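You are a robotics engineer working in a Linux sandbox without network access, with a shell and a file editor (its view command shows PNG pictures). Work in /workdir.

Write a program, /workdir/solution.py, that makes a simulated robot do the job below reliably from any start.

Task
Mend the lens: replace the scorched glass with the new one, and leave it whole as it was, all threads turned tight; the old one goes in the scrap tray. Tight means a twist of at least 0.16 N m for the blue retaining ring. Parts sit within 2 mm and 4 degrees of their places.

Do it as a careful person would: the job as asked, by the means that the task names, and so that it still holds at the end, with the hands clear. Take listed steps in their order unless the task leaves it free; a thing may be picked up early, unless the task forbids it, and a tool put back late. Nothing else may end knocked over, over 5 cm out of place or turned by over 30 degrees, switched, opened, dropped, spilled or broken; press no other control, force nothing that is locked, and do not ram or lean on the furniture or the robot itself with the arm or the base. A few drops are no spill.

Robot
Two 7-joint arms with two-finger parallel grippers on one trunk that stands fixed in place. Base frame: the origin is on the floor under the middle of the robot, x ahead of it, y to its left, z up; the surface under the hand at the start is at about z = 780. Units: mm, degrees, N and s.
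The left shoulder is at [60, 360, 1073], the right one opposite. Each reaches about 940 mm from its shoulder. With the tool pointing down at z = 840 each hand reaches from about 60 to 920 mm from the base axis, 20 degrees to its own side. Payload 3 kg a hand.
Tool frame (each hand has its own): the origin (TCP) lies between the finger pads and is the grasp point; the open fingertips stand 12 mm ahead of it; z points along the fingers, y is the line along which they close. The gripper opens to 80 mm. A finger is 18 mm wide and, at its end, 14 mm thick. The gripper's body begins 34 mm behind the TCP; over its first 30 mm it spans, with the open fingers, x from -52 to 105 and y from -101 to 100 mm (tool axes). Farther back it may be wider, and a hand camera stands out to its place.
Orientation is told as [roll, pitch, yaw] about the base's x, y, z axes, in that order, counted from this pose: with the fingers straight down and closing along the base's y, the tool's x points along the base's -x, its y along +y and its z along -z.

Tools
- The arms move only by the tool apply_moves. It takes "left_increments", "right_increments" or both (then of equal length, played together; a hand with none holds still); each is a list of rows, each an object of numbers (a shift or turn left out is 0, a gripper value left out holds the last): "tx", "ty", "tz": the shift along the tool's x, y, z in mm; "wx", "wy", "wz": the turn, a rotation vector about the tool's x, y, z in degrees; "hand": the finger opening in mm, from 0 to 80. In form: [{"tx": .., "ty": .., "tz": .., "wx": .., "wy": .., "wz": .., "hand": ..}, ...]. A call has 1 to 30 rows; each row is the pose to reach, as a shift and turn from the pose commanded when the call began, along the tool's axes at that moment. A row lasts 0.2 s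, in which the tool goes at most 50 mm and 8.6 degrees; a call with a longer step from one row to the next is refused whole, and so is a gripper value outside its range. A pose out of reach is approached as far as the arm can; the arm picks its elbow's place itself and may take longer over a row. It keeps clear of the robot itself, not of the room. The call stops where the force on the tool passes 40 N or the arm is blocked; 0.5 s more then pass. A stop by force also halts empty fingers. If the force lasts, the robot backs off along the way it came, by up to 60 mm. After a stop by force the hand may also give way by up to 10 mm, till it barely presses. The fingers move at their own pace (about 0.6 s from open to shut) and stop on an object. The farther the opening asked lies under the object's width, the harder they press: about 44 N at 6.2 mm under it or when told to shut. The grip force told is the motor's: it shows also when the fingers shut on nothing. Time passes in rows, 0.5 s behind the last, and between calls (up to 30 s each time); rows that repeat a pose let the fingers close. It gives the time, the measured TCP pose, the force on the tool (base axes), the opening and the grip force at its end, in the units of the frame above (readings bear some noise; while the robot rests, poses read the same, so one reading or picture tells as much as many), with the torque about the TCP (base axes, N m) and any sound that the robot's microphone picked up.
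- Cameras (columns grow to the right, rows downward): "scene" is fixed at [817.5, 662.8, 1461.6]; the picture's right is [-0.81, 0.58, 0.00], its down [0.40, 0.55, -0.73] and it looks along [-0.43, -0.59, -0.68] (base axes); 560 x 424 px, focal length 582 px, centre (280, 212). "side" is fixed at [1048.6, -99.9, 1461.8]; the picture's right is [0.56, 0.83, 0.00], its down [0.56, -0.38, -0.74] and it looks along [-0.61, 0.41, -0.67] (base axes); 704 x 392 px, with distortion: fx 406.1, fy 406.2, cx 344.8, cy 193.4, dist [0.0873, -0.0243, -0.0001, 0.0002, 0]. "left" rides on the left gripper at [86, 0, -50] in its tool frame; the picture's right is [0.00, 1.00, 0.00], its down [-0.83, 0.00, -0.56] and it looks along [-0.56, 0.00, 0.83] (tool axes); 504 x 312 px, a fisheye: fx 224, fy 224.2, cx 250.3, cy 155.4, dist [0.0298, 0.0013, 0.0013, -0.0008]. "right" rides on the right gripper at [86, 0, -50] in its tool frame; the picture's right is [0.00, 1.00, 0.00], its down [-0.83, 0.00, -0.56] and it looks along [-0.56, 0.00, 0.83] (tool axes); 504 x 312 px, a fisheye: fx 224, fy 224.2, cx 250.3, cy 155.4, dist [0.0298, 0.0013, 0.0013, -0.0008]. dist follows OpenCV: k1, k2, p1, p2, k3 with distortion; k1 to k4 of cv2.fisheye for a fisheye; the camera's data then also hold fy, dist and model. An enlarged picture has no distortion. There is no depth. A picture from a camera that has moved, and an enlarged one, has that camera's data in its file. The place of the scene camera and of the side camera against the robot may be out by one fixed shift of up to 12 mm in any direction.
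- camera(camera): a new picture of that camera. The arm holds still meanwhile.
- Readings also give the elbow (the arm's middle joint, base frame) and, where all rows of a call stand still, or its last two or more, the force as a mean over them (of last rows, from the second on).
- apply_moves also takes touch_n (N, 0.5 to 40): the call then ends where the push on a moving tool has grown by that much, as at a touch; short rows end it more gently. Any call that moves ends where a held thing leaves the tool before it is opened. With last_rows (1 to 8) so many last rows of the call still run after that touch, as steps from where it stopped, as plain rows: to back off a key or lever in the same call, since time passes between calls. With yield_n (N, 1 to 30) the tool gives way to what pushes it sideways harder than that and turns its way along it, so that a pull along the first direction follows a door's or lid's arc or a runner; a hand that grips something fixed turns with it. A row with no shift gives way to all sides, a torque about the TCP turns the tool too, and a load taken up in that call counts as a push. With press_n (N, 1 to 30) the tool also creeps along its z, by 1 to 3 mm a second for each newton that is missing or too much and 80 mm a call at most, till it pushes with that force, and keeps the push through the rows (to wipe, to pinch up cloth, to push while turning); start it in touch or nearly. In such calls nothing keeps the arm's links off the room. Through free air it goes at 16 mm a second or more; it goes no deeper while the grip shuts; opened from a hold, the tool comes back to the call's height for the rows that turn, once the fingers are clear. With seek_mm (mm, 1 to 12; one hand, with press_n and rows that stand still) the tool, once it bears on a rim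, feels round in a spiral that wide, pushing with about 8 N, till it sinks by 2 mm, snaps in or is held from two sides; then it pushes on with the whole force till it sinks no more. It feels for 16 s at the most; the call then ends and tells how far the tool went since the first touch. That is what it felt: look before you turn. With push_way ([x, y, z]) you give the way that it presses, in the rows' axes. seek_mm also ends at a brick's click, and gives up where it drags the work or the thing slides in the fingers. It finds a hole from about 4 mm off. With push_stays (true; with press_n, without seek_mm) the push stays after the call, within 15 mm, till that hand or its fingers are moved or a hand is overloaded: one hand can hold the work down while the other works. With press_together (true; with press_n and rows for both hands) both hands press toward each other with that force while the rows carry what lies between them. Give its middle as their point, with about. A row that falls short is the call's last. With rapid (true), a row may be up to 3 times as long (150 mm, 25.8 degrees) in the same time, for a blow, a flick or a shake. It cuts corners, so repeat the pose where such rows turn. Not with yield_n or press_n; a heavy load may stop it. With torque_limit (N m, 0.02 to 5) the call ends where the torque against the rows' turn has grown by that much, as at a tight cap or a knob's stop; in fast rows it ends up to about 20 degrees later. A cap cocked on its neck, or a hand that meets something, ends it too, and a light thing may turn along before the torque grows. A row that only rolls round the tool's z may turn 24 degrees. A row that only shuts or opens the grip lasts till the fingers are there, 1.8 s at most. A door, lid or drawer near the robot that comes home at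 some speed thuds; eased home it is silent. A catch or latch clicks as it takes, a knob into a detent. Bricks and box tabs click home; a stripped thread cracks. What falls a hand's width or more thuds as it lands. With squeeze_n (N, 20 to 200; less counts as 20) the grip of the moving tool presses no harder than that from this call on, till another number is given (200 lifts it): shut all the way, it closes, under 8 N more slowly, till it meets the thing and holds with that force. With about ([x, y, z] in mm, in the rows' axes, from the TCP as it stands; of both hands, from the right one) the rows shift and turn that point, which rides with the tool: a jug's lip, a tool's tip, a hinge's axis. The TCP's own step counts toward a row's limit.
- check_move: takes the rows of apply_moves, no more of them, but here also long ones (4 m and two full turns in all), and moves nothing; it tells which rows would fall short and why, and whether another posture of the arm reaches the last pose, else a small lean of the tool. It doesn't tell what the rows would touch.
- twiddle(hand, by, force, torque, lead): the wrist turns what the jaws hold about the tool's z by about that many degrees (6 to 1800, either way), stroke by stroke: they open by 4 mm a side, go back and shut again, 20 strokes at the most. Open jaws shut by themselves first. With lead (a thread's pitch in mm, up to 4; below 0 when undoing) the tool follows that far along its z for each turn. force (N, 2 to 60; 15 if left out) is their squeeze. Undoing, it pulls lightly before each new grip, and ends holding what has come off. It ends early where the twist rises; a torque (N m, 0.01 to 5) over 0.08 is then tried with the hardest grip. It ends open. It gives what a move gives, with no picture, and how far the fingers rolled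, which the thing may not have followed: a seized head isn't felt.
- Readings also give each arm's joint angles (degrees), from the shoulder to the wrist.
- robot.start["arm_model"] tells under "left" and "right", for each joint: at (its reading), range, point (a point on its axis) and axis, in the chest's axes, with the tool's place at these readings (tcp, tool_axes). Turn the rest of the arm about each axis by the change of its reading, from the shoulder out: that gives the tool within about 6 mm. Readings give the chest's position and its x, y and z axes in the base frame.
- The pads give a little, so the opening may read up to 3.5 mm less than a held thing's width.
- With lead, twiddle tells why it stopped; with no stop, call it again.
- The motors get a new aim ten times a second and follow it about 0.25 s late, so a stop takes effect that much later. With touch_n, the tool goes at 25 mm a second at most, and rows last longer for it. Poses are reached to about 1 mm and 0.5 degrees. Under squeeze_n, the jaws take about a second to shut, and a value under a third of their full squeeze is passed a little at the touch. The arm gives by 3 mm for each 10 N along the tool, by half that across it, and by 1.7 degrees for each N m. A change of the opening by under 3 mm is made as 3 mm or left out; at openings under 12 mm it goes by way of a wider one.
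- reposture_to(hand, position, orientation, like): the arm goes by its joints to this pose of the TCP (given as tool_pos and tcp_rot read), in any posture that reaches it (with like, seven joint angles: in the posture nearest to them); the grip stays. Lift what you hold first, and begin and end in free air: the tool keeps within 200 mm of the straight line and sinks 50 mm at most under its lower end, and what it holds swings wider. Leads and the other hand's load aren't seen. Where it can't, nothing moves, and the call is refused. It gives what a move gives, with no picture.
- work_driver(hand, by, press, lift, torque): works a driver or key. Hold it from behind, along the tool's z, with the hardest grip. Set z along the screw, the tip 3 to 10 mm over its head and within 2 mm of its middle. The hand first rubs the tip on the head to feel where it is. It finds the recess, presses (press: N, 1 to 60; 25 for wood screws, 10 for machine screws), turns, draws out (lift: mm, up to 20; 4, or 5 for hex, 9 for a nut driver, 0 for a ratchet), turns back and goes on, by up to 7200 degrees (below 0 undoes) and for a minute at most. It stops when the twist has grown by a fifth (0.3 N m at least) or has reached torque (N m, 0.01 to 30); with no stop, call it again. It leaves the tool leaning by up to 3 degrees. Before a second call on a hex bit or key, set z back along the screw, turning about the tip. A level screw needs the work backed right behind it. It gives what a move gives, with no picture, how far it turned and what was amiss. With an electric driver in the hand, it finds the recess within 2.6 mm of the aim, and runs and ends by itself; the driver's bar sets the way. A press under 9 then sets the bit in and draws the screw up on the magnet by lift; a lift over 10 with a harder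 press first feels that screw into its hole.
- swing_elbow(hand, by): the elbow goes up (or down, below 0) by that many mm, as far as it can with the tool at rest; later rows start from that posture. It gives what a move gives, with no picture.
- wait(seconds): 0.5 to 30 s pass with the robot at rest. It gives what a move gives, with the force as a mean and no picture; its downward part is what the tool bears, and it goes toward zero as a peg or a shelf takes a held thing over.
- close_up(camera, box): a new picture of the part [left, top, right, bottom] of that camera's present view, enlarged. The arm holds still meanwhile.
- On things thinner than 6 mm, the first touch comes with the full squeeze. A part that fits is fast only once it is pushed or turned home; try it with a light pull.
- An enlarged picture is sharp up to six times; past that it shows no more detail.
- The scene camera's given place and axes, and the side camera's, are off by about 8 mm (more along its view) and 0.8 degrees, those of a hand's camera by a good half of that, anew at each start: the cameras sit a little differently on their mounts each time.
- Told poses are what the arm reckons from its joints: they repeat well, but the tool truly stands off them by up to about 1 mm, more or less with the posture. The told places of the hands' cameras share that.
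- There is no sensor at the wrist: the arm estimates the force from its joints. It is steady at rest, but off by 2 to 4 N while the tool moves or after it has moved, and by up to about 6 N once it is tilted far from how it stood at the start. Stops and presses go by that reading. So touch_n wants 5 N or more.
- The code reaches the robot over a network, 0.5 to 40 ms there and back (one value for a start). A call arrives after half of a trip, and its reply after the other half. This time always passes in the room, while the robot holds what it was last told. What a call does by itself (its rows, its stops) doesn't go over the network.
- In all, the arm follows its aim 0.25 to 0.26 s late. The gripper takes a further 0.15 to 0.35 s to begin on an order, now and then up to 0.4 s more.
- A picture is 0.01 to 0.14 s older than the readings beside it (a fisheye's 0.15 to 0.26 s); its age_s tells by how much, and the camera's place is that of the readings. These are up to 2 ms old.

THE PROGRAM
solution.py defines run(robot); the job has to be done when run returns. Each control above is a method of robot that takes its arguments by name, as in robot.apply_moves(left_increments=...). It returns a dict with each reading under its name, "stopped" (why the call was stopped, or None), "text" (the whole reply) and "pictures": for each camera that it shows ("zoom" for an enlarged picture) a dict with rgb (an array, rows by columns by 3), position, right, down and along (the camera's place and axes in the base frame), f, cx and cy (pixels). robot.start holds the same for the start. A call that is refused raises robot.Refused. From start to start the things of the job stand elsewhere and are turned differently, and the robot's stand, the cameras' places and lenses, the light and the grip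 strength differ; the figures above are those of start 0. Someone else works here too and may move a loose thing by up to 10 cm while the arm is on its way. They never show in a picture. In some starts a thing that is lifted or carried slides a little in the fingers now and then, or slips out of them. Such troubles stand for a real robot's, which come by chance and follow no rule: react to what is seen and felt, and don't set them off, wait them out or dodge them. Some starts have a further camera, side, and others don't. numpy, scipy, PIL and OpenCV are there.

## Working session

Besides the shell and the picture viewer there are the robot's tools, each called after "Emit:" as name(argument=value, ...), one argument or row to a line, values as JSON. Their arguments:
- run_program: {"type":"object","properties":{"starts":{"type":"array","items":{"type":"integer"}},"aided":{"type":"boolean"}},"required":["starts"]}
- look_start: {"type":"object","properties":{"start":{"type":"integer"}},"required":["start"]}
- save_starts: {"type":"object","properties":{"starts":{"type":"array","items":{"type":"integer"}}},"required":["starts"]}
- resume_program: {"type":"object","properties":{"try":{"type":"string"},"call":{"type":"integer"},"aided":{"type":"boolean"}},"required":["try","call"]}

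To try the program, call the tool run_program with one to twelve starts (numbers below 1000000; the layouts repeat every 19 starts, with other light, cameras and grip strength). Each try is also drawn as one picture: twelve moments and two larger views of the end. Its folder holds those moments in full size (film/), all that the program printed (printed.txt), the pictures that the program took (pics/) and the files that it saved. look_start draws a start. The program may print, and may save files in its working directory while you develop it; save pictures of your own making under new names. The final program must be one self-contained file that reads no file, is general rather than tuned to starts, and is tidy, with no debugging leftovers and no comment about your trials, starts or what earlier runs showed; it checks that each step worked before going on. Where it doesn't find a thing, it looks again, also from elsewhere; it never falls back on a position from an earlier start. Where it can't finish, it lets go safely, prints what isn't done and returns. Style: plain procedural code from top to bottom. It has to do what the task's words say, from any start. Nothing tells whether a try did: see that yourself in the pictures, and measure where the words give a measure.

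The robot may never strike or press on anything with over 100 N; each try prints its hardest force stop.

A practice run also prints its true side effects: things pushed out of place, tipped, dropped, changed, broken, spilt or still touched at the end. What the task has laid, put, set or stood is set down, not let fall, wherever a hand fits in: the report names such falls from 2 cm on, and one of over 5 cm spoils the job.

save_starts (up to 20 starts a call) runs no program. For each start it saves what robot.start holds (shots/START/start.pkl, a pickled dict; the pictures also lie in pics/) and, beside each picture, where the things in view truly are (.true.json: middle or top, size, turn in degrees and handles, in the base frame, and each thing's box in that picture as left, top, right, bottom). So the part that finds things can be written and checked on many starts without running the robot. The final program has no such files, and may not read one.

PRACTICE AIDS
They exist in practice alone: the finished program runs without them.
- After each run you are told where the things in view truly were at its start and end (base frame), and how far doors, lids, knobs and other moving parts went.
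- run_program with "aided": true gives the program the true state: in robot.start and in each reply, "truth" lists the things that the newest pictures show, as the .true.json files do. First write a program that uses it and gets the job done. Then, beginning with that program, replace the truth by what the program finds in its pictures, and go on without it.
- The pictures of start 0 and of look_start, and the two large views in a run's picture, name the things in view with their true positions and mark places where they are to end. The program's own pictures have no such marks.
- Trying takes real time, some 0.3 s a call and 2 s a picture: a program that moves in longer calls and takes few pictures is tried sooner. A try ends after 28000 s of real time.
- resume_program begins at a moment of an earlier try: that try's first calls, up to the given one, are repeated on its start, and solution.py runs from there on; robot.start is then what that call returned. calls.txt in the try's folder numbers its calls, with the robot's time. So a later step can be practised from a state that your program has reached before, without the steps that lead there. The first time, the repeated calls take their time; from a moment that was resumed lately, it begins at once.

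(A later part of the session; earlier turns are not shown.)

```bash
cd /workdir && ls runs && nproc && grep -v '\. apply' runs/007_start0/log.txt | cut -c1-260 | tail -60; cat runs/007_start0/printed.txt | tail -30
```

```text
002_start1
003_start1
004_start1
005_start1
006_start1
006_start15
006_start4
007_start0
2
125     < measure new glass fit([699.88 293.56 931.31] tilt [-0.07  0.14] s0.94) 0.7s
125     < scorched_share  0.00 0.0s
125     < in_hand left new glass ([-1.02 -0.53  3.5 ], [-0.  0. -1.]) 0.7s
128     PRINT SEAT new glass 4.903594739186019 [-0.4  -0.05  4.9 ]
129     PRINT SEEK new glass 0.0035947391860418065 [-0.3   0.45  0.  ]
129    < seat left new glass True 
133    < measure new glass fit([698.53 293.99 865.11] tilt [-0.21  0.35] s0.91) 0.3s
133    < scorched_share  0.00 0.0s
133    PRINT SEATED new glass (array([698.53, 293.99, 865.11]), array([-0.  ,  0.01,  1.  ]))
133   < fit_in_lens left new glass True 
133  < bring new glass lens True 
133  > bring brass ring lens
133   > pick_up left brass ring
133    > grip left brass ring
133     < grip_yaw left 4.57 0.0s
137     < measure brass ring fit([561.71 444.9  795.07] tilt [ 0.07 -0.02] s0.96) 0.6s
138     < grip_yaw left 4.60 0.0s
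142     < measure brass ring fit([562.18 445.35 794.67] tilt [0.05 0.03] s0.92) 0.2s
146     < measure brass ring fit([562.19 444.74 795.01] tilt [0.07 0.05] s0.86) 0.7s
146     < in_hand left brass ring ([ 0.23 -0.24  2.79], [-0.  0. -1.]) 0.7s
146    < grip left brass ring True 
147   < pick_up left brass ring True 
147   > fit_in_lens left brass ring
147    > seat left brass ring
150     < measure new glass fit([698.23 293.69 863.35] tilt [-0.05  0.15] s0.90) 0.3s
150     < scorched_share  0.00 0.0s
151     < measure brass ring fit([697.83 292.99 940.74] tilt [ 0.12 -0.01] s0.80) 0.9s
151     < in_hand left brass ring ([ 0.35 -0.15  2.96], [-0. -0. -1.]) 0.9s
153     PRINT SEAT brass ring 0.3431952598738235 [ 0.31 -0.    0.34]
153    < seat left brass ring True 
157    < measure brass ring fit([698.67 293.91 873.9 ] tilt [0.15 0.01] s0.93) 0.3s
157    PRINT SEATED brass ring (array([698.67, 293.91, 873.9 ]), array([0., 0., 1.]))
157   < fit_in_lens left brass ring True 
157  < bring brass ring lens True 
157  > bring blue ring lens
157   > pick_up left blue ring
157    > grip left blue ring
157     < grip_yaw left 13.84 0.0s
161     < measure blue ring fit([650.19 451.28 813.79] tilt [ 0.03 -0.01] s0.95) 1.0s
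162     < grip_yaw left 13.79 0.0s
166     < measure blue ring fit([649.78 450.73 812.96] tilt [-0.01  0.05] s0.96) 0.2s
170     < measure blue ring fit([650.21 450.8  814.26] tilt [0.01 0.01] s0.88) 0.9s
170     < in_hand left blue ring ([  0.04  -0.03 -12.36], [ 0.    0.01 -1.  ]) 0.9s
170    < grip left blue ring True 
171   < pick_up left blue ring True 
171   > fit_in_lens left blue ring
171    > seat left blue ring
174     < measure brass ring fit([699.03 294.2  873.76] tilt [-0.11 -0.03] s0.91) 0.3s
175     < measure blue ring fit([699.27 293.74 981.63] tilt [0.13 0.55] s0.89) 0.9s
175     < in_hand left blue ring ([ -0.49  -0.45 -12.73], [ 0.    0.01 -1.  ]) 0.9s
178     PRINT SEAT blue ring 8.225621445822298 [-0.19 -0.31  8.23]
179     PRINT SEEK blue ring 3.6256214458222757 [-0.39 -0.71  3.63]
179    < seat left blue ring True 
179    > screw_on left
180     . twidd l {'by': 1200, 'force': 30, 'lead': 1.5, 'torque': 0.25} t434 [698.3, 293.7, 864.6] [0.3, 0.5, -126.6] F [0.1, 0.6, 1.1] Mz -0.06 gap 72.0 0.0 the twist at the wrist rose to the torque asked for ['fingers rolled: 1071.0', 'strokes: 8']
180    < screw_on left True 
187    < measure blue ring fit([698.38 293.35 878.62] tilt [0.09 0.07] s0.87) 0.5s
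187    PRINT SEATED blue ring (array([698.38, 293.35, 878.62]), array([0., 0., 1.]))
187   < fit_in_lens left blue ring True 
187  < bring blue ring lens True 
```

View /workdir/start0/pics/000_scene.png

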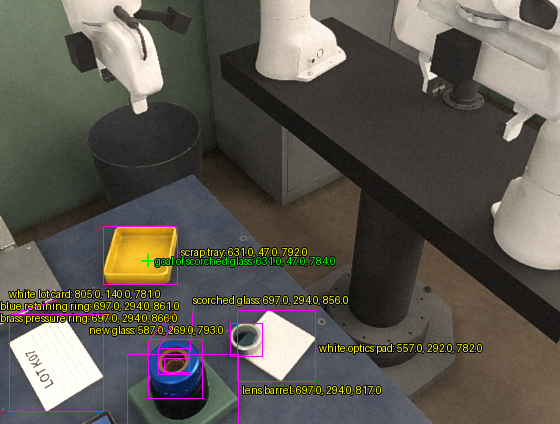

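Emit:
run_program(
  starts=[2,4,18,6],
)

```text
start 2: the program ran to its end; ended at 559 s after 239 calls; force stops 0; side effects: none; picture: runs/008_start2/film.png
truly, at the start (base frame, mm): lens barrel middle [779.0, -42.0, 817.0], turned -80.0 degrees; new glass middle [805.0, 182.0, 791.0], turned 137.0 degrees; brass pressure ring middle [779.0, -42.0, 866.0], turned -80.0 degrees; blue retaining ring middle [779.0, -42.0, 861.0], turned -80.0 degrees; scorched glass middle [779.0, -42.0, 856.0], turned -80.0 degrees; lens scrap top [660.0, -170.0, 784.0], turned -90.0 degrees; white optics pad middle [788.0, 133.0, 782.0], turned -119.0 degrees; scrap tray middle [660.0, -170.0, 792.0], turned -90.0 degrees; blue reset button middle [888.0, 319.0, 826.0], slid to -0.0 (shut 0.0, open 2.0)
truly, at the end (base frame, mm): lens barrel middle [776.0, -36.0, 817.0], turned -10.0 degrees; new glass middle [776.0, -36.0, 856.0], turned 179.0 degrees; brass pressure ring middle [776.0, -36.0, 866.0], turned -10.0 degrees; blue retaining ring middle [776.0, -36.0, 861.0], turned -50.0 degrees; scorched glass middle [660.0, -172.0, 792.0], turned -20.0 degrees; lens scrap top [660.0, -170.0, 784.0], turned -90.0 degrees
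truly, parts that move: blue reset button slides from 0 (shut) to 2 (open) mm: -0 at the start, -0 to -0 on the way, -0 at the end; grade dial turns from -45 (shut) to 45 (open) degrees: -45 at the start, -45 to -45 on the way, -45 at the end; keyboard drawer slides from 0 (shut) to 240 (open) mm: 0 at the start, 0 to 0 on the way, 0 at the end; gauge plunger slides from 0 (shut) to 10 (open) mm: -0 at the start, -0 to -0 on the way, -0 at the end; gauge needle turns from 0 (shut) to 342 (open) degrees: -0 at the start, -0 to -0 on the way, -0 at the end; extractor switch turns from -40 (shut) to 40 (open) degrees: 40 at the start, 40 to 40 on the way, 40 at the end; bench scale tare button slides from 0 (shut) to 2 (open) mm: -0 at the start, -0 to -0 on the way, -0 at the end

start 4: the program ran to its end; ended at 44 s after 37 calls; force stops 0; side effects: none; picture: runs/008_start4/film.png
truly, at the start (base frame, mm): lens barrel middle [771.0, -51.0, 817.0], turned -89.0 degrees; new glass middle [624.0, 71.0, 791.0], turned -125.0 degrees; brass pressure ring middle [771.0, -51.0, 866.0], turned -89.0 degrees; blue retaining ring middle [771.0, -51.0, 861.0], turned -89.0 degrees; scorched glass middle [771.0, -51.0, 856.0], turned -89.0 degrees; lens scrap top [660.0, -170.0, 784.0], turned -90.0 degrees; white optics pad middle [665.0, 115.0, 782.0], turned -90.0 degrees; scrap tray middle [660.0, -170.0, 792.0], turned -90.0 degrees; blue reset button middle [888.0, 319.0, 826.0], slid to -0.0 (shut 0.0, open 2.0); keyboard drawer middle [708.0, 280.0, 650.0], slid to 0.0 (shut 0.0, open 240.0)
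truly, at the end (base frame, mm): lens barrel middle [771.0, -51.0, 817.0], turned -89.0 degrees; new glass middle [624.0, 71.0, 791.0], turned -125.0 degrees; brass pressure ring middle [771.0, -51.0, 866.0], turned -89.0 degrees; blue retaining ring middle [771.0, -51.0, 861.0], turned -89.0 degrees; scorched glass middle [771.0, -51.0, 856.0], turned -89.0 degrees; lens scrap top [660.0, -170.0, 784.0], turned -90.0 degrees
truly, parts that move: blue reset button slides from 0 (shut) to 2 (open) mm: -0 at the start, -0 to -0 on the way, -0 at the end; keyboard drawer slides from 0 (shut) to 240 (open) mm: 0 at the start, 0 to 0 on the way, 0 at the end; grade dial turns from -45 (shut) to 45 (open) degrees: -45 at the start, -45 to -45 on the way, -45 at the end; gauge plunger slides from 0 (shut) to 10 (open) mm: -0 at the start, -0 to -0 on the way, -0 at the end
Not done: blue ring bench

start 18: the program ran to its end; ended at 456 s after 196 calls; force stops 0; side effects: none; picture: runs/008_start18/film.png
truly, at the start (base frame, mm): lens barrel middle [635.0, 111.0, 817.0], turned -90.0 degrees; new glass middle [464.0, 143.0, 791.0], turned 45.0 degrees; brass pressure ring middle [635.0, 111.0, 866.0], turned -90.0 degrees; blue retaining ring middle [635.0, 111.0, 861.0], turned -90.0 degrees; scorched glass middle [635.0, 111.0, 856.0], turned -90.0 degrees; lens scrap top [510.0, -120.0, 784.0], turned -90.0 degrees; white optics pad middle [512.0, 191.0, 782.0], turned -96.0 degrees; scrap tray middle [510.0, -120.0, 792.0], turned -90.0 degrees; blue reset button middle [738.0, 369.0, 826.0], slid to -0.0 (shut 0.0, open 2.0); grade dial middle [735.0, 428.0, 834.0], turned to -45.0 degrees (shut -45.0, open 45.0); extractor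 switch middle [735.0, 492.0, 834.0], turned to 40.0 degrees (shut -40.0, open 40.0); white lot card middle [755.0, 40.0, 781.0], turned -87.0 degrees; enamel mug middle [860.0, -320.0, 910.0], turned 110.0 degrees; rubber stamp middle [830.0, 309.0, 819.0], turned -90.0 degrees; ink pad middle [800.0, 210.0, 788.0], turned -90.0 degrees; keyboard drawer middle [558.0, 330.0, 650.0], slid to 0.0 (shut 0.0, open 240.0)
truly, at the end (base frame, mm): lens barrel middle [633.0, 112.0, 817.0], turned -93.0 degrees; new glass middle [633.0, 112.0, 856.0], turned -15.0 degrees; brass pressure ring middle [633.0, 113.0, 866.0], turned -94.0 degrees; blue retaining ring middle [633.0, 112.0, 861.0], turned -75.0 degrees; scorched glass middle [509.0, -120.0, 792.0], turned -149.0 degrees; lens scrap top [510.0, -120.0, 784.0], turned -90.0 degrees; white optics pad middle [512.0, 191.0, 782.0], turned -96.0 degrees; grade dial middle [735.0, 428.0, 834.0], turned to -45.0 degrees (shut -45.0, open 45.0); scrap tray middle [510.0, -120.0, 792.0], turned -90.0 degrees; blue reset button middle [738.0, 369.0, 826.0], slid to -0.0 (shut 0.0, open 2.0); extractor switch middle [735.0, 492.0, 834.0], turned to 40.0 degrees (shut -40.0, open 40.0)
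truly, parts that move: blue reset button slides from 0 (shut) to 2 (open) mm: -0 at the start, -0 to -0 on the way, -0 at the end; grade dial turns from -45 (shut) to 45 (open) degrees: -45 at the start, -45 to -45 on the way, -45 at the end; extractor switch turns from -40 (shut) to 40 (open) degrees: 40 at the start, 40 to 40 on the way, 40 at the end; keyboard drawer slides from 0 (shut) to 240 (open) mm: 0 at the start, 0 to 0 on the way, 0 at the end; gauge plunger slides from 0 (shut) to 10 (open) mm: -0 at the start, -0 to -0 on the way, -0 at the end; gauge needle turns from 0 (shut) to 342 (open) degrees: -0 at the start, -0 to -0 on the way, -0 at the end

start 6: the program ran to its end; ended at 240 s after 108 calls; force stops 0; side effects: none; picture: runs/008_start6/film.png
truly, at the start (base frame, mm): lens barrel middle [737.0, -37.0, 817.0], turned -86.0 degrees; new glass middle [652.0, 247.0, 788.0], turned -88.0 degrees; brass pressure ring middle [737.0, -37.0, 866.0], turned -86.0 degrees; blue retaining ring middle [737.0, -37.0, 861.0], turned -86.0 degrees; scorched glass middle [737.0, -37.0, 856.0], turned -86.0 degrees; lens scrap top [685.0, 82.0, 784.0], turned 2.0 degrees; white optics pad middle [715.0, 215.0, 782.0], turned -90.0 degrees; scrap tray middle [685.0, 82.0, 792.0], turned 2.0 degrees; blue reset button middle [938.0, 419.0, 826.0], slid to -0.0 (shut 0.0, open 2.0); grade dial middle [935.0, 478.0, 834.0], turned to -45.0 degrees (shut -45.0, open 45.0); keyboard drawer middle [758.0, 380.0, 650.0], slid to 0.0 (shut 0.0, open 240.0)
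truly, at the end (base frame, mm): lens barrel middle [737.0, -37.0, 817.0], turned -86.0 degrees; new glass middle [652.0, 247.0, 788.0], turned -88.0 degrees; brass pressure ring middle [736.0, -37.0, 866.0], turned -86.0 degrees; blue retaining ring middle [519.0, -625.0, 17.0], turned 143.0 degrees; scorched glass middle [737.0, -37.0, 856.0], turned -86.0 degrees; lens scrap top [685.0, 82.0, 784.0], turned 2.0 degrees
truly, parts that move: blue reset button slides from 0 (shut) to 2 (open) mm: -0 at the start, -0 to -0 on the way, -0 at the end; grade dial turns from -45 (shut) to 45 (open) degrees: -45 at the start, -45 to -45 on the way, -45 at the end; keyboard drawer slides from 0 (shut) to 240 (open) mm: 0 at the start, 0 to 0 on the way, 0 at the end; gauge plunger slides from 0 (shut) to 10 (open) mm: -0 at the start, -0 to -0 on the way, -0 at the end; extractor switch turns from -40 (shut) to 40 (open) degrees: 40 at the start, 40 to 40 on the way, 40 at the end
Not done: blue ring bench
```

```bash
cd /workdir && grep -v '\. apply' runs/008_start2/log.txt | cut -c1-260 | grep -v 'scorched_share\|grip_yaw' | head -150
```

```text
  0  > search blue ring
  2   < measure blue ring fit([792.87 -32.24 871.85] tilt [-0.46 -0.75] s0.79) 0.3s
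  2   < spot scene blue ring True 0.4s
  2  < search blue ring True 
  2  > search new glass
  4   < measure new glass fit([818.2  194.41 794.28] tilt [4.12 7.65] s0.97) 0.5s
  4   < spot scene new glass True 0.7s
  4  < search new glass True 
  4  > search tray
  5   < find_tray  [ 678. -157.  784.] 0.0s
  5   < spot scene tray True 0.1s
  5  < search tray True 
  5  > calibrate left
  8   < measure blue ring fit([775.7  -41.59 884.73] tilt [-0.02 -0.01] s0.80) 0.7s
 10   < measure blue ring fit([776.55 -45.42 885.55] tilt [ 0.01 -0.01] s0.88) 0.3s
 12   < measure blue ring fit([776.66 -44.98 884.74] tilt [ 0.12 -0.06] s0.88) 0.3s
 17   < measure blue ring fit([778.57 -39.5  885.05] tilt [-0.15 -0.02] s0.78) 0.5s
 19   < measure blue ring fit([778.85 -39.82 885.56] tilt [-0.14  0.01] s0.93) 0.3s
 19  < calibrate left True 
 19     mount {'left': array([ 0.23, -1.46,  7.12, -0.02,  0.03, -0.16])} {'lens': array([778.82, -42.86, 878.  ]), 'new glass': array([819. , 196.5, 798. ]), 'tray': array([ 678., -157.,  784.])}
 23  > calibrate right
 26   < measure blue ring fit([780.59 -45.61 881.83] tilt [ 0.01 -0.62] s0.82) 0.7s
 28   < measure blue ring fit([781.61 -42.24 881.3 ] tilt [ 0.56 -0.12] s0.90) 0.3s
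 30   < measure blue ring fit([782.45 -42.52 881.39] tilt [ 0.48 -0.09] s0.88) 0.3s
 35   < measure blue ring fit([776.59 -45.17 881.18] tilt [-0.31 -0.26] s0.89) 0.3s
 37   < measure blue ring fit([776.91 -44.23 881.87] tilt [-0.46 -0.29] s0.88) 0.3s
 37  < calibrate right True 
 37     mount {'left': array([ 0.23, -1.46,  7.12, -0.02,  0.03, -0.16]), 'right': array([ 4.9 , -1.47,  2.74,  0.18, -0.65, -0.08])} {'lens': array([779.01, -42.62, 878.  ]), 'new glass': array([819. , 196.5, 798. ]), 'tray': array([ 678., -157.,  784.])}
 41  > bring blue ring bench
 41   > pick_up right blue ring
 41    > grip right blue ring
 43     < measure blue ring fit([779.17 -43.32 877.45] tilt [-0.02  0.04] s0.85) 0.5s
 46     < measure blue ring fit([779.45 -42.71 879.  ] tilt [-0.07  0.02] s0.83) 0.4s
 50     < measure blue ring fit([779.57 -42.63 878.37] tilt [-0.02  0.04] s0.83) 1.2s
 50     < in_hand right blue ring ([ 0.06  0.33 -9.87], [ 0.01  0.   -1.  ]) 1.2s
 50    < grip right blue ring True 
 50    > unscrew right
 51     . twidd r {'by': -1200, 'force': 30, 'lead': -1.5} t132 [779.6, -43.2, 871.7] [0.6, 0.0, -135.1] F [0.5, 0.2, 0.3] Mz -0.35 gap 72.0 0.1  ['fingers rolled: -920.0', 'strokes: 6']
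 52     . twidd r {'by': -1200, 'force': 30, 'lead': -1.5} t173 [780.3, -38.7, 872.7] [0.0, -0.2, 55.7] F [2.2, 0.5, 0.1] Mz -0.25 gap 71.8 0.1 it turns too hard, or the strokes slip, at about 0.80 N m ['fingers rolled: -223.0', 'strokes: 4']
 52    < unscrew right False 
 54   < pick_up right blue ring False 
 54   > pick_up right blue ring
 54    > grip right blue ring
 57     < measure blue ring fit([776.36 -35.14 880.83] tilt [-0.05  0.01] s0.85) 0.8s
 60     < measure blue ring fit([777.11 -34.63 882.56] tilt [-0.07  0.01] s0.87) 0.2s
 64     < measure blue ring fit([776.93 -34.3  881.2 ] tilt [-0.03  0.04] s0.88) 1.0s
 64     < in_hand right blue ring ([-0.12  0.49 -9.8 ], [ 0.  0. -1.]) 1.0s
 64    < grip right blue ring True 
 64    > unscrew right
 65     . twidd r {'by': -1200, 'force': 30, 'lead': -1.5} t208 [775.9, -38.6, 876.4] [0.0, 0.1, -136.1] F [0.2, 0.7, -0.6] Mz -0.22 gap 57.9 28.2 it has come off its thread and is still held ['fingers rolled: -201.0', 'strokes: 3']
 65    < unscrew right True 
 66   < pick_up right blue ring True 
 66   > set_aside right blue ring
 66    < free_spot blue ring [634.  48. 780.] 0.0s
 70    < free_spot blue ring [634.  48. 780.] 0.0s
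 71    < measure blue ring fit([632.85  48.29 947.34] tilt [-0.29 -0.24] s0.86) 1.0s
 71    < in_hand right blue ring ([  1.01   0.57 -11.74], [ 0.01  0.   -1.  ]) 1.0s
 76   < set_aside right blue ring True 
 76  < bring blue ring bench True 
 76  > bring brass ring bench
 76   > pick_up right brass ring
 76    > grip right brass ring
 79     < measure brass ring fit([776.8  -36.14 873.79] tilt [-0.26  0.05] s0.90) 0.3s
 82     < measure brass ring fit([776.06 -35.19 875.36] tilt [-0.02  0.02] s0.94) 0.2s
 86     < measure brass ring fit([776.11 -34.97 874.45] tilt [0.01 0.07] s0.86) 0.7s
 86     < in_hand right brass ring ([0.54 0.72 3.95], [-0. -0. -1.]) 0.7s
 86    < grip right brass ring True 
 87   < pick_up right brass ring True 
 87   > set_aside right brass ring
 87    < free_spot brass ring [622.  24. 780.] 0.0s
 90    < free_spot brass ring [622. -44. 780.] 0.0s
 92    < free_spot brass ring [646. -48. 780.] 0.0s
 94    < free_spot brass ring [646. -48. 780.] 0.0s
 95    < measure brass ring fit([646.03 -47.17 931.47] tilt [-0.05  0.08] s0.77) 0.8s
 95    < in_hand right brass ring ([0.87 0.96 4.33], [ 0. -0. -1.]) 0.8s
100   < set_aside right brass ring True 
100  < bring brass ring bench True 
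100  > bring scorched glass tray
100   > pick_up right scorched glass
100    > grip right scorched glass
103     < measure scorched glass fit([776.17 -35.67 862.85] tilt [-0.21  0.03] s0.93) 0.3s
106     < measure scorched glass fit([776.42 -35.23 863.7 ] tilt [-0.    0.05] s0.86) 0.2s
106    < grip right scorched glass False 
107   < pick_up right scorched glass False 
107   > pick_up right scorched glass
107    > grip right scorched glass
109     < measure scorched glass fit([776.72 -35.14 864.27] tilt [-0.3  -0.02] s0.92) 0.3s
112     < measure scorched glass fit([776.33 -35.18 864.18] tilt [-0.08  0.04] s0.89) 0.2s
116     < measure scorched glass fit([776.17 -34.97 864.14] tilt [-0.05  0.13] s0.96) 0.7s
116     < in_hand right scorched glass ([0.18 0.65 3.26], [-0.  0. -1.]) 0.7s
116    < grip right scorched glass True 
117   < pick_up right scorched glass True 
117   > put_in_tray right scorched glass
120    < find_tray  [ 661. -170.  784.] 0.1s
120    < spot right tray True 0.1s
122    < find_tray  [ 661. -172.  784.] 0.1s
122    < spot right tray True 0.1s
123    < measure scorched glass fit([ 660.86 -169.58  952.12] tilt [0.21 0.21] s0.95) 0.7s
123    < in_hand right scorched glass None 0.7s
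128   < put_in_tray right scorched glass True 
128  < bring scorched glass tray True 
128  > bring new glass lens
128   > pick_up left new glass
128    > grip left new glass
133     < measure new glass fit([805.64 183.62 798.61] tilt [4.64 8.42] s0.97) 0.6s
135     < measure new glass fit([805.53 183.19 799.49] tilt [4.53 8.4 ] s0.94) 0.6s
142     PRINT CHECK {'stopped': None, 'text': 'every row is in reach', 'every row is in reach': '', 'pictures': {}}
144     < measure new glass fit([805.96 183.97 800.11] tilt [4.45 8.49] s0.93) 0.2s
148     < measure new glass fit([805.38 183.14 799.23] tilt [4.57 8.46] s0.95) 0.8s
148     < in_hand left new glass ([-1.37 -0.06  4.47], [-0.01  0.01 -1.  ]) 0.8s
148    < grip left new glass True 
149   < pick_up left new glass True 
149   > set_aside left new glass
149    < free_spot new glass [654. 156. 780.] 0.0s
152    < free_spot new glass [654. 156. 780.] 0.0s
153    < measure new glass fit([653.39 155.22 930.51] tilt [ 0.63 -0.02] s0.95) 0.8s
153    < in_hand left new glass ([-0.61 -0.68  4.19], [-0.    0.01 -1.  ]) 0.8s
158   < set_aside left new glass True 
158   > pick_up right new glass
158    > grip right new glass
163     < measure new glass fit([654.85 155.76 795.73] tilt [-0.    0.11] s0.95) 0.6s
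168     < measure new glass fit([654.94 156.22 796.54] tilt [-0.09  0.  ] s0.91) 0.2s
172     < measure new glass fit([654.37 156.38 796.3 ] tilt [ 0.03 -0.11] s0.83) 0.9s
172     < in_hand right new glass ([1.14 0.56 3.69], [-0.   -0.01 -1.  ]) 0.9s
172    < grip right new glass True 
173   < pick_up right new glass True 
173   > fit_in_lens right new glass
173    > seat right new glass
177     < measure neck fit([777.47 -34.97 852.33] tilt [ 0.06 -0.09] s0.95) 0.5s
178     < measure new glass fit([775.28 -34.81 930.92] tilt [ 0.18 -0.25] s0.96) 0.7s
178     < in_hand right new glass ([0.85 0.6  3.57], [-0.   -0.01 -1.  ]) 0.8s
181     PRINT SEAT new glass 5.225626046536945 [-0.19 -0.34  5.23]
182     PRINT SEEK new glass -0.07437395346300946 [-0.19 -0.54 -0.07]
182    < seat right new glass True 
186    < measure new glass fit([776.77 -35.74 864.28] tilt [ 0.15 -0.09] s0.90) 0.4s
186    PRINT SEATED new glass (array([776.77, -35.74, 864.28]), array([ 0., -0.,  1.]))
186   < fit_in_lens right new glass True 
186  < bring new glass lens True 
186  > bring brass ring lens
186   > pick_up right brass ring
186    > grip right brass ring
190     < measure brass ring fit([646.74 -47.9  794.29] tilt [0.02 0.07] s0.91) 0.7s
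195     < measure brass ring fit([647.21 -47.54 795.52] tilt [-0.1  -0.01] s0.97) 0.2s
199     < measure brass ring fit([646.53 -46.7  795.22] tilt [ 0.2 -0.4] s0.87) 0.8s
199     < in_hand right brass ring ([0.61 0.49 3.59], [ 0.01 -0.01 -1.  ]) 0.8s
199    < grip right brass ring True 
200   < pick_up right brass ring True 
200   > fit_in_lens right brass ring
200    > seat right brass ring
203     < measure new glass fit([777.38 -35.9  863.45] tilt [-0.22  0.13] s0.95) 0.3s
```

View /workdir/runs/008_start2/film.png

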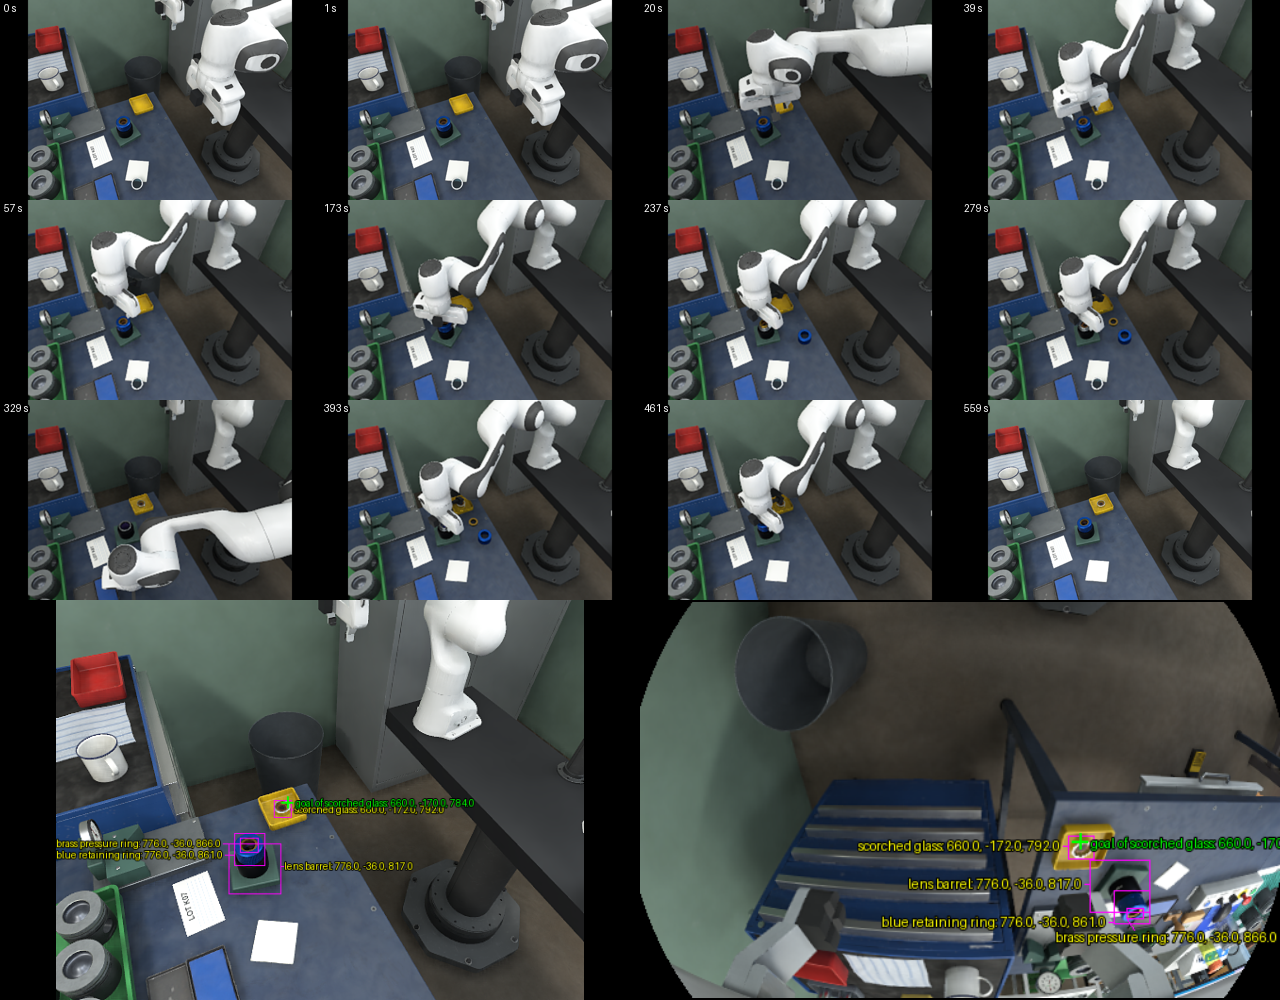

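```bash
cd /workdir && grep 'twidd' runs/008_start*/log.txt | cut -c1-260; echo; grep -v '\. apply' runs/008_start4/log.txt | cut -c1-260 | grep -v 'scorched_share\|grip_yaw'; echo;  grep -v '\. apply' runs/008_start6/log.txt | cut -c1-260 | grep -v 'scorched_share\|grip_yaw' | sed -n '25,100p'
```

```text
runs/008_start18/log.txt: 52     . twidd l {'by': -1200, 'force': 30, 'lead': -1.5} t131 [634.6, 110.6, 870.9] [0.0, -0.3, 106.9] F [-0.7, -1.1, 1.0] Mz 0.08 gap 73.0 0.1  ['fingers rolled: -850.0', 'strokes: 6']
runs/008_start18/log.txt: 53     . twidd l {'by': -1200, 'force': 30, 'lead': -1.5} t164 [634.6, 110.5, 877.5] [-0.3, 0.0, 106.6] F [0.5, 0.1, 0.2] Mz -0.05 gap 58.0 26.5 it has come off its thread and is still held ['fingers rolled: -360.0', 'strokes: 3']
runs/008_start18/log.txt:187     . twidd l {'by': 1200, 'force': 30, 'lead': 1.5, 'torque': 0.25} t441 [633.6, 112.4, 866.5] [0.5, -0.4, -144.2] F [0.3, 0.1, 1.2] Mz 0.09 gap 72.0 0.0 the twist at the wrist rose to the torque asked for ['fingers rolled: 1072.0
runs/008_start2/log.txt: 51     . twidd r {'by': -1200, 'force': 30, 'lead': -1.5} t132 [779.6, -43.2, 871.7] [0.6, 0.0, -135.1] F [0.5, 0.2, 0.3] Mz -0.35 gap 72.0 0.1  ['fingers rolled: -920.0', 'strokes: 6']
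runs/008_start2/log.txt: 52     . twidd r {'by': -1200, 'force': 30, 'lead': -1.5} t173 [780.3, -38.7, 872.7] [0.0, -0.2, 55.7] F [2.2, 0.5, 0.1] Mz -0.25 gap 71.8 0.1 it turns too hard, or the strokes slip, at about 0.80 N m ['fingers rolled: -223.0', 'stroke
runs/008_start2/log.txt: 65     . twidd r {'by': -1200, 'force': 30, 'lead': -1.5} t208 [775.9, -38.6, 876.4] [0.0, 0.1, -136.1] F [0.2, 0.7, -0.6] Mz -0.22 gap 57.9 28.2 it has come off its thread and is still held ['fingers rolled: -201.0', 'strokes: 3']
runs/008_start2/log.txt:232     . twidd r {'by': 1200, 'force': 30, 'lead': 1.5, 'torque': 0.25} t527 [776.7, -36.8, 867.8] [0.2, 0.1, -76.4] F [-0.5, 1.4, -1.1] Mz -0.27 gap 72.7 0.0  ['fingers rolled: 1000.0', 'strokes: 7']
runs/008_start2/log.txt:233     . twidd r {'by': 1200, 'force': 30, 'lead': 1.5, 'torque': 0.25} t550 [776.8, -36.8, 868.0] [0.1, 0.0, 21.4] F [1.0, 1.5, -1.1] Mz -0.11 gap 72.9 0.1 the twist at the wrist rose to the torque asked for ['fingers rolled: 64.0', '
runs/008_start6/log.txt: 52     . twidd r {'by': -1200, 'force': 30, 'lead': -1.5} t136 [736.8, -37.5, 870.2] [-0.1, -0.1, -123.6] F [-0.2, 0.2, 0.9] Mz 0.01 gap 73.1 0.0  ['fingers rolled: -930.0', 'strokes: 6']
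runs/008_start6/log.txt: 53     . twidd r {'by': -1200, 'force': 30, 'lead': -1.5} t154 [736.6, -37.9, 875.3] [-0.1, -0.1, -123.8] F [-0.8, -0.1, -0.9] Mz -0.25 gap 58.0 25.5 it has come off its thread and is still held ['fingers rolled: -180.0', 'strokes: 2']

  0  > search blue ring
  2   < measure blue ring fit([766.96 -60.85 886.78] tilt [-0.14  0.8 ] s0.88) 0.1s
  2   < spot scene blue ring True 0.2s
  2  < search blue ring True 
  2  > search new glass
  4   < measure new glass fit([618.32  61.91 803.08] tilt [-5.84 -5.72] s0.91) 0.5s
  4   < spot scene new glass True 0.7s
  4  < search new glass True 
  4  > search tray
  5   < find_tray  [ 650. -176.  784.] 0.1s
  5   < spot scene tray True 0.1s
  5  < search tray True 
  5  > calibrate left
  8   < measure blue ring fit([781.92 -50.97 873.5 ] tilt [-0.   -0.35] s0.60) 0.6s
 10   < measure blue ring fit([773.77 -42.18 872.12] tilt [ 0.41 -0.32] s0.87) 0.3s
 12   < measure blue ring fit([774.31 -42.62 872.54] tilt [ 0.6  -0.26] s0.64) 0.5s
 17   < measure blue ring fit([775.5  -61.64 872.79] tilt [-0.42 -0.01] s0.78) 0.5s
 19   < measure blue ring fit([776.25 -61.36 873.4 ] tilt [-0.41 -0.  ] s0.91) 0.3s
 19  < calibrate left True 
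 19     mount {'left': array([-3.75, -3.53, -9.39,  0.14, -0.74,  0.01])} {'lens': array([771.53, -52.48, 878.  ]), 'new glass': array([624. ,  49.5, 816. ]), 'tray': array([ 650., -176.,  784.])}
 23  > calibrate right
 26   < measure blue ring fit([772.08 -50.6  862.84] tilt [-0.  0.] s0.35) 0.6s
 26  < calibrate right False 
 26     mount {'left': array([-3.75, -3.53, -9.39,  0.14, -0.74,  0.01])} {'lens': array([771.53, -52.48, 878.  ]), 'new glass': array([624. ,  49.5, 816. ]), 'tray': array([ 650., -176.,  784.])}
 26  > search blue ring right
 28   < measure blue ring fit([771.46 -49.77 863.67] tilt [0.65 0.43] s0.85) 0.3s
 28   < spot right blue ring True 0.4s
 28  < search blue ring right True 
 28  > calibrate right
 30   < measure blue ring fit([771.55 -49.54 863.98] tilt [0.01 0.02] s0.35) 0.6s
 30  < calibrate right False 
 30     mount {'left': array([-3.75, -3.53, -9.39,  0.14, -0.74,  0.01])} {'lens': array([763.5, -54. , 878. ]), 'new glass': array([624. ,  49.5, 816. ]), 'tray': array([ 650., -176.,  784.])}
 30  > search blue ring right
 32   < measure blue ring fit([771.2  -49.85 863.7 ] tilt [0.8  0.49] s0.81) 0.4s
 32   < spot right blue ring True 0.5s
 32  < search blue ring right True 
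 32  > calibrate right
 34   < measure blue ring fit([771.34 -49.88 863.41] tilt [0.02 0.31] s0.34) 0.6s
 34  < calibrate right False 
 34     mount {'left': array([-3.75, -3.53, -9.39,  0.14, -0.74,  0.01])} {'lens': array([763.5, -54. , 878. ]), 'new glass': array([624. ,  49.5, 816. ]), 'tray': array([ 650., -176.,  784.])}
 34  > search blue ring right
 36   < measure blue ring fit([771.29 -49.78 863.95] tilt [0.83 0.58] s0.81) 0.3s
 36   < spot right blue ring True 0.4s
 36  < search blue ring right True 
 36  > bring blue ring bench
 36   > pick_up left blue ring
 36    > grip left blue ring
 36    < grip left blue ring False 
 36   < pick_up left blue ring False 
 36   > pick_up left blue ring
 36    > grip left blue ring
 36    < grip left blue ring False 
 36   < pick_up left blue ring False 
 36   > pick_up left blue ring
 36    > grip left blue ring
 36    < grip left blue ring False 
 36   < pick_up left blue ring False 
 36   > pick_up left blue ring
 36    > grip left blue ring
 36    < grip left blue ring False 
 36   < pick_up left blue ring False 
 36   > pick_up left blue ring
 36    > grip left blue ring
 36    < grip left blue ring False 
 36   < pick_up left blue ring False 
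 36   > pick_up left blue ring
 36    > grip left blue ring
 36    < grip left blue ring False 
 36   < pick_up left blue ring False 
 36   > pick_up left blue ring
 36    > grip left blue ring
 36    < grip left blue ring False 
 36   < pick_up left blue ring False 
 36   > pick_up left blue ring
 36    > grip left blue ring
 36    < grip left blue ring False 
 36   < pick_up left blue ring False 
 36  < bring blue ring bench False 
 36  PRINT Not done: blue ring bench

 31   < measure blue ring fit([738.03 -36.87 875.59] tilt [ 0.   -0.22] s0.79) 0.5s
 36   < measure blue ring fit([736.65 -39.6  875.93] tilt [-0.23  0.18] s0.90) 0.4s
 38   < measure blue ring fit([737.12 -40.14 876.15] tilt [-0.25  0.26] s0.93) 0.3s
 38  < calibrate right True 
 38     mount {'left': array([ 3.47,  1.29, -7.9 , -0.23, -0.53, -0.01]), 'right': array([ 1.32,  1.48, -2.65,  0.49, -0.05, -0.04])} {'lens': array([736.87, -38.17, 878.  ]), 'new glass': array([657., 240., 798.]), 'tray': array([687.,  77., 784.])}
 42  > bring blue ring bench
 42   > pick_up right blue ring
 42    > grip right blue ring
 44     < measure blue ring fit([736.56 -38.08 876.87] tilt [0.17 0.12] s0.91) 0.6s
 47     < measure blue ring fit([736.82 -37.67 877.64] tilt [0.05 0.09] s0.95) 0.2s
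 51     < measure blue ring fit([737.26 -37.71 878.23] tilt [0.19 0.22] s0.83) 1.2s
 51     < in_hand right blue ring ([ -1.15  -0.21 -11.83], [-0.  0. -1.]) 1.2s
 51    < grip right blue ring True 
 51    > unscrew right
 52     . twidd r {'by': -1200, 'force': 30, 'lead': -1.5} t136 [736.8, -37.5, 870.2] [-0.1, -0.1, -123.6] F [-0.2, 0.2, 0.9] Mz 0.01 gap 73.1 0.0  ['fingers rolled: -930.0', 'strokes: 6']
 53     . twidd r {'by': -1200, 'force': 30, 'lead': -1.5} t154 [736.6, -37.9, 875.3] [-0.1, -0.1, -123.8] F [-0.8, -0.1, -0.9] Mz -0.25 gap 58.0 25.5 it has come off its thread and is still held ['fingers rolled: -180.0', 'strokes: 2']
 53    < unscrew right True 
 54   < pick_up right blue ring True 
 54   > set_aside right blue ring
 54    < free_spot blue ring [ 482. -436.  780.] 0.0s
 56   < set_aside right blue ring False 
 57   > search blue ring right
 58    < spot right blue ring False 0.2s
 59    < spot scene blue ring False 0.2s
 60    < spot side blue ring False 0.2s
 65    < measure blue ring None 0.7s
 65    < spot left blue ring False 0.9s
 68    < spot right blue ring False 0.2s
 69    < spot scene blue ring False 0.2s
 71    < measure blue ring None 0.6s
 71    < spot side blue ring False 0.8s
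 75    < measure blue ring None 0.7s
 75    < spot left blue ring False 0.9s
 79    < measure blue ring None 0.6s
 79    < spot right blue ring False 0.8s
 80    < spot scene blue ring False 0.2s
 81    < spot side blue ring False 0.2s
 84    < spot left blue ring False 0.2s
 87    < spot right blue ring False 0.2s
 88    < spot scene blue ring False 0.2s
 89    < spot side blue ring False 0.2s
 92    < spot left blue ring False 0.2s
 95    < spot right blue ring False 0.2s
 96    < spot scene blue ring False 0.2s
 98    < measure blue ring None 0.7s
 98    < spot side blue ring False 0.9s
102    < measure blue ring fit([1149.96  552.4   819.54] tilt [-8.2   7.02] s0.09) 0.9s
102    < spot left blue ring False 1.1s
105    < spot right blue ring False 0.2s
106    < spot scene blue ring False 0.2s
107    < spot side blue ring False 0.2s
107   < search blue ring right False 
107  < bring blue ring bench False 
107  PRINT Not done: blue ring bench
```

View /workdir/runs/008_start6/film.png

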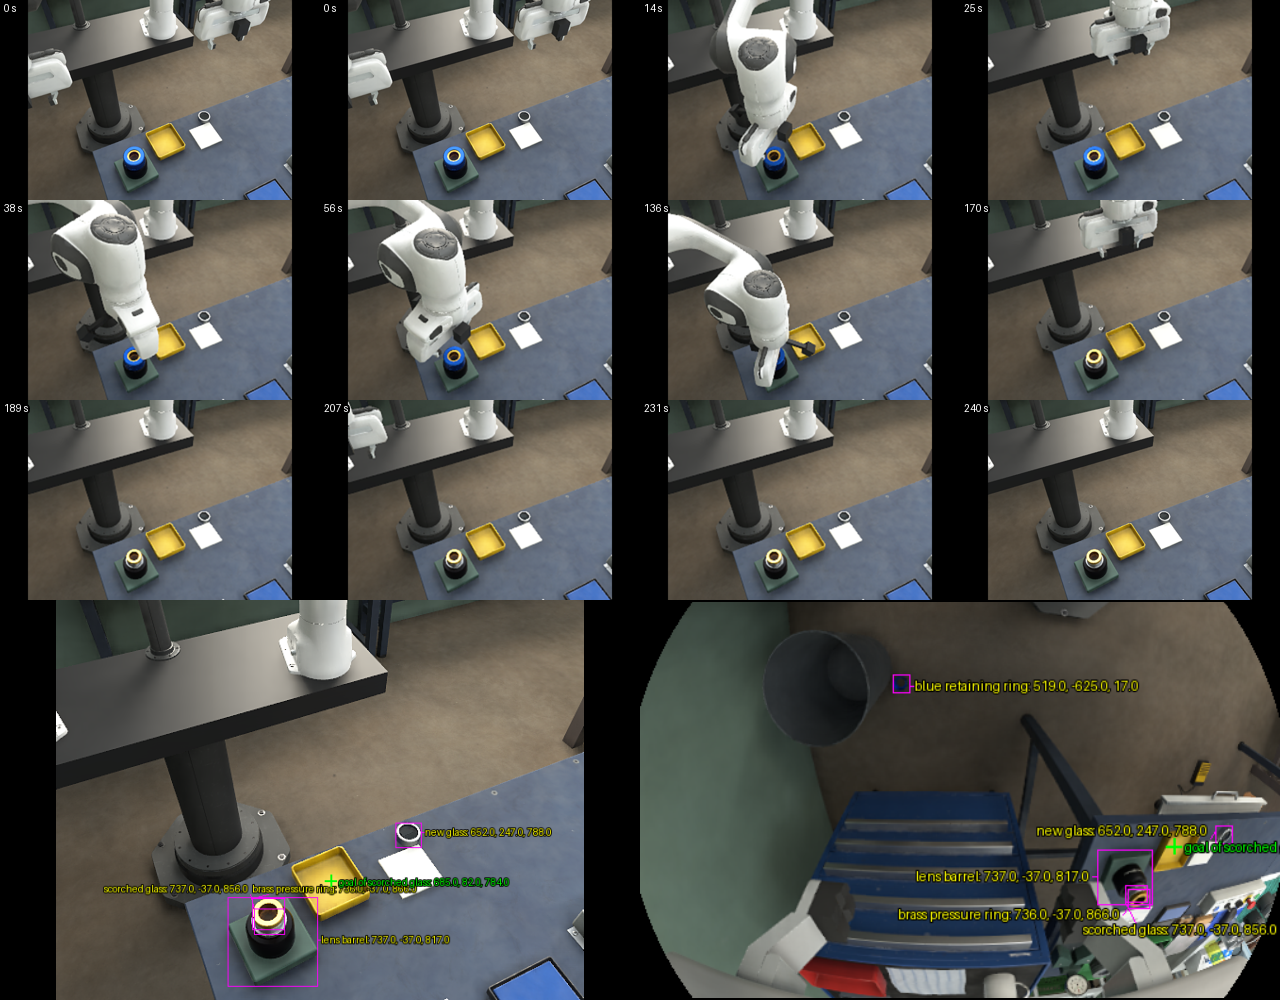

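```bash
cd /workdir && awk '$1>=53 && $1<=57' runs/008_start6/log.txt | cut -c1-260; sed -n '50,60p' runs/008_start6/calls.txt | cut -c1-300; ls runs/008_start6 runs/008_start6/pics | head -120 | tr '\n' ' '; cat mont.py
```

```text
 53     . twidd r {'by': -1200, 'force': 30, 'lead': -1.5} t154 [736.6, -37.9, 875.3] [-0.1, -0.1, -123.8] F [-0.8, -0.1, -0.9] Mz -0.25 gap 58.0 25.5 it has come off its thread and is still held ['fingers rolled: -180.0', 'strokes: 2']
 53    < unscrew right True 
 54    . apply r  t155 [736.3, -37.8, 906.4] [-0.1, -0.1, -123.8] F [0.4, -0.7, -2.3] Mz -0.06 gap 58.0 43.0  
 54   < pick_up right blue ring True 
 54   > set_aside right blue ring
 54    < free_spot blue ring [ 482. -436.  780.] 0.0s
 54    < grip_yaw right 4.79 0.0s
 55    . apply r  t156 [736.9, -37.8, 934.1] [-0.1, -0.1, -123.8] F [-0.3, -0.8, -1.8] Mz -0.17 gap 58.0 42.7  
 56    . apply r  t159 [649.6, -175.6, 934.5] [-0.1, -0.3, 156.6] F [-1.1, -0.6, -0.4] Mz -0.03 gap 47.9 0.0 stopped in row 11 (right hand): the held thing left the tool; the commanded pose is now the measured one ['heard: thud, thud']
 56   < set_aside right blue ring False 
 57   . apply r  t161 [649.6, -175.5, 934.6] [-0.1, -0.3, 156.6] F [-1.2, -0.2, -0.4] Mz -0.04 gap 79.9 0.1  ['heard: thud']
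 57   > search blue ring right
50 65.9 s apply_moves
51 65.9 s close_up
52 136.0 s twiddle
53 153.6 s twiddle
54 155.3 s apply_moves
55 156.2 s apply_moves
56 158.9 s apply_moves
57 161.0 s apply_moves
58 161.0 s camera
59 161.3 s camera
60 161.5 s camera
runs/008_start6: bare_054.png calls.txt film film.png known_52.pkl known_53.pkl known_end.pkl log.txt m_002.pkl m_004.pkl m_005.pkl m_009.pkl m_011.pkl m_013.pkl m_018.pkl m_020.pkl m_027.pkl m_029.pkl m_031.pkl m_036.pkl m_038.pkl m_044.pkl m_047.pkl m_051.pkl m_065.pkl m_071.pkl m_075.pkl m_079.pkl m_098.pkl m_102.pkl pics printed.txt solution.py  runs/008_start6/pics: 000_left.json 000_left.png 000_right.json 000_right.png 000_scene.json 000_scene.png 000_side.json 000_side.png 001_scene.json 001_scene.png 002_zoom.json 002_zoom.png 003_scene.json 003_scene.png 004_zoom.json 004_zoom.png 005_zoom.json 005_zoom.png 006_scene.json 006_scene.png 010_zoom.json 010_zoom.png 012_zoom.json 012_zoom.png 014_zoom.json 014_zoom.png 021_zoom.json 021_zoom.png 023_zoom.json 023_zoom.png 026_left.json 026_left.png 028_left.json 028_left.png 032_zoom.json 032_zoom.png 035_zoom.json 035_zoom.png 037_zoom.json 037_zoom.png 043_zoom.json 043_zoom.png 046_zoom.json 046_zoom.png 048_right.json 048_right.png 050_right.json 050_right.png 053_zoom.json 053_zoom.png 056_zoom.json 056_zoom.png 061_zoom.json 061_zoom.png 070_right.json 070_right.png 071_scene.json 071_scene.png 072_side.json 072_side.png 077_left.json 077_left.png 078_zoom.json 078_zoom.png 081_right.json 081_right.png 082_scene.json 082_scene.png 083_side.json 083_side.png 084_zoom.json 084_zoom.png 087_left.json 087_left.png 088_zoom.json 088_zoom.png 092_right.json 092_right.png 093_zoom.json 093_zoom.png 094_scene.json 094_scene.png 095_side.json 095_side.png import sys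,cv2,numpy as np
out=sys.argv[1]; cols=int(sys.argv[2]); sz=int(sys.argv[3]); ims=[]
for f in sys.argv[4:]:
    i=cv2.imread(f); k=sz/max(i.shape[:2]); i=cv2.resize(i,None,fx=k,fy=k,interpolation=cv2.INTER_CUBIC if k>1 else cv2.INTER_AREA)
    cv2.putText(i,f.split('/')[-1][:30],(3,12),0,0.4,(0,255,255),1); ims.append(i)
H=max(i.shape[0] for i in ims); W=max(i.shape[1] for i in ims)
ims=[cv2.copyMakeBorder(i,0,H-i.shape[0],0,W-i.shape[1],0) for i in ims]
while len(ims)%cols: ims.append(np.zeros_like(ims[0]))
cv2.imwrite(out,np.vstack([np.hstack(ims[i:i+cols]) for i in range(0,len(ims),cols)]))
```

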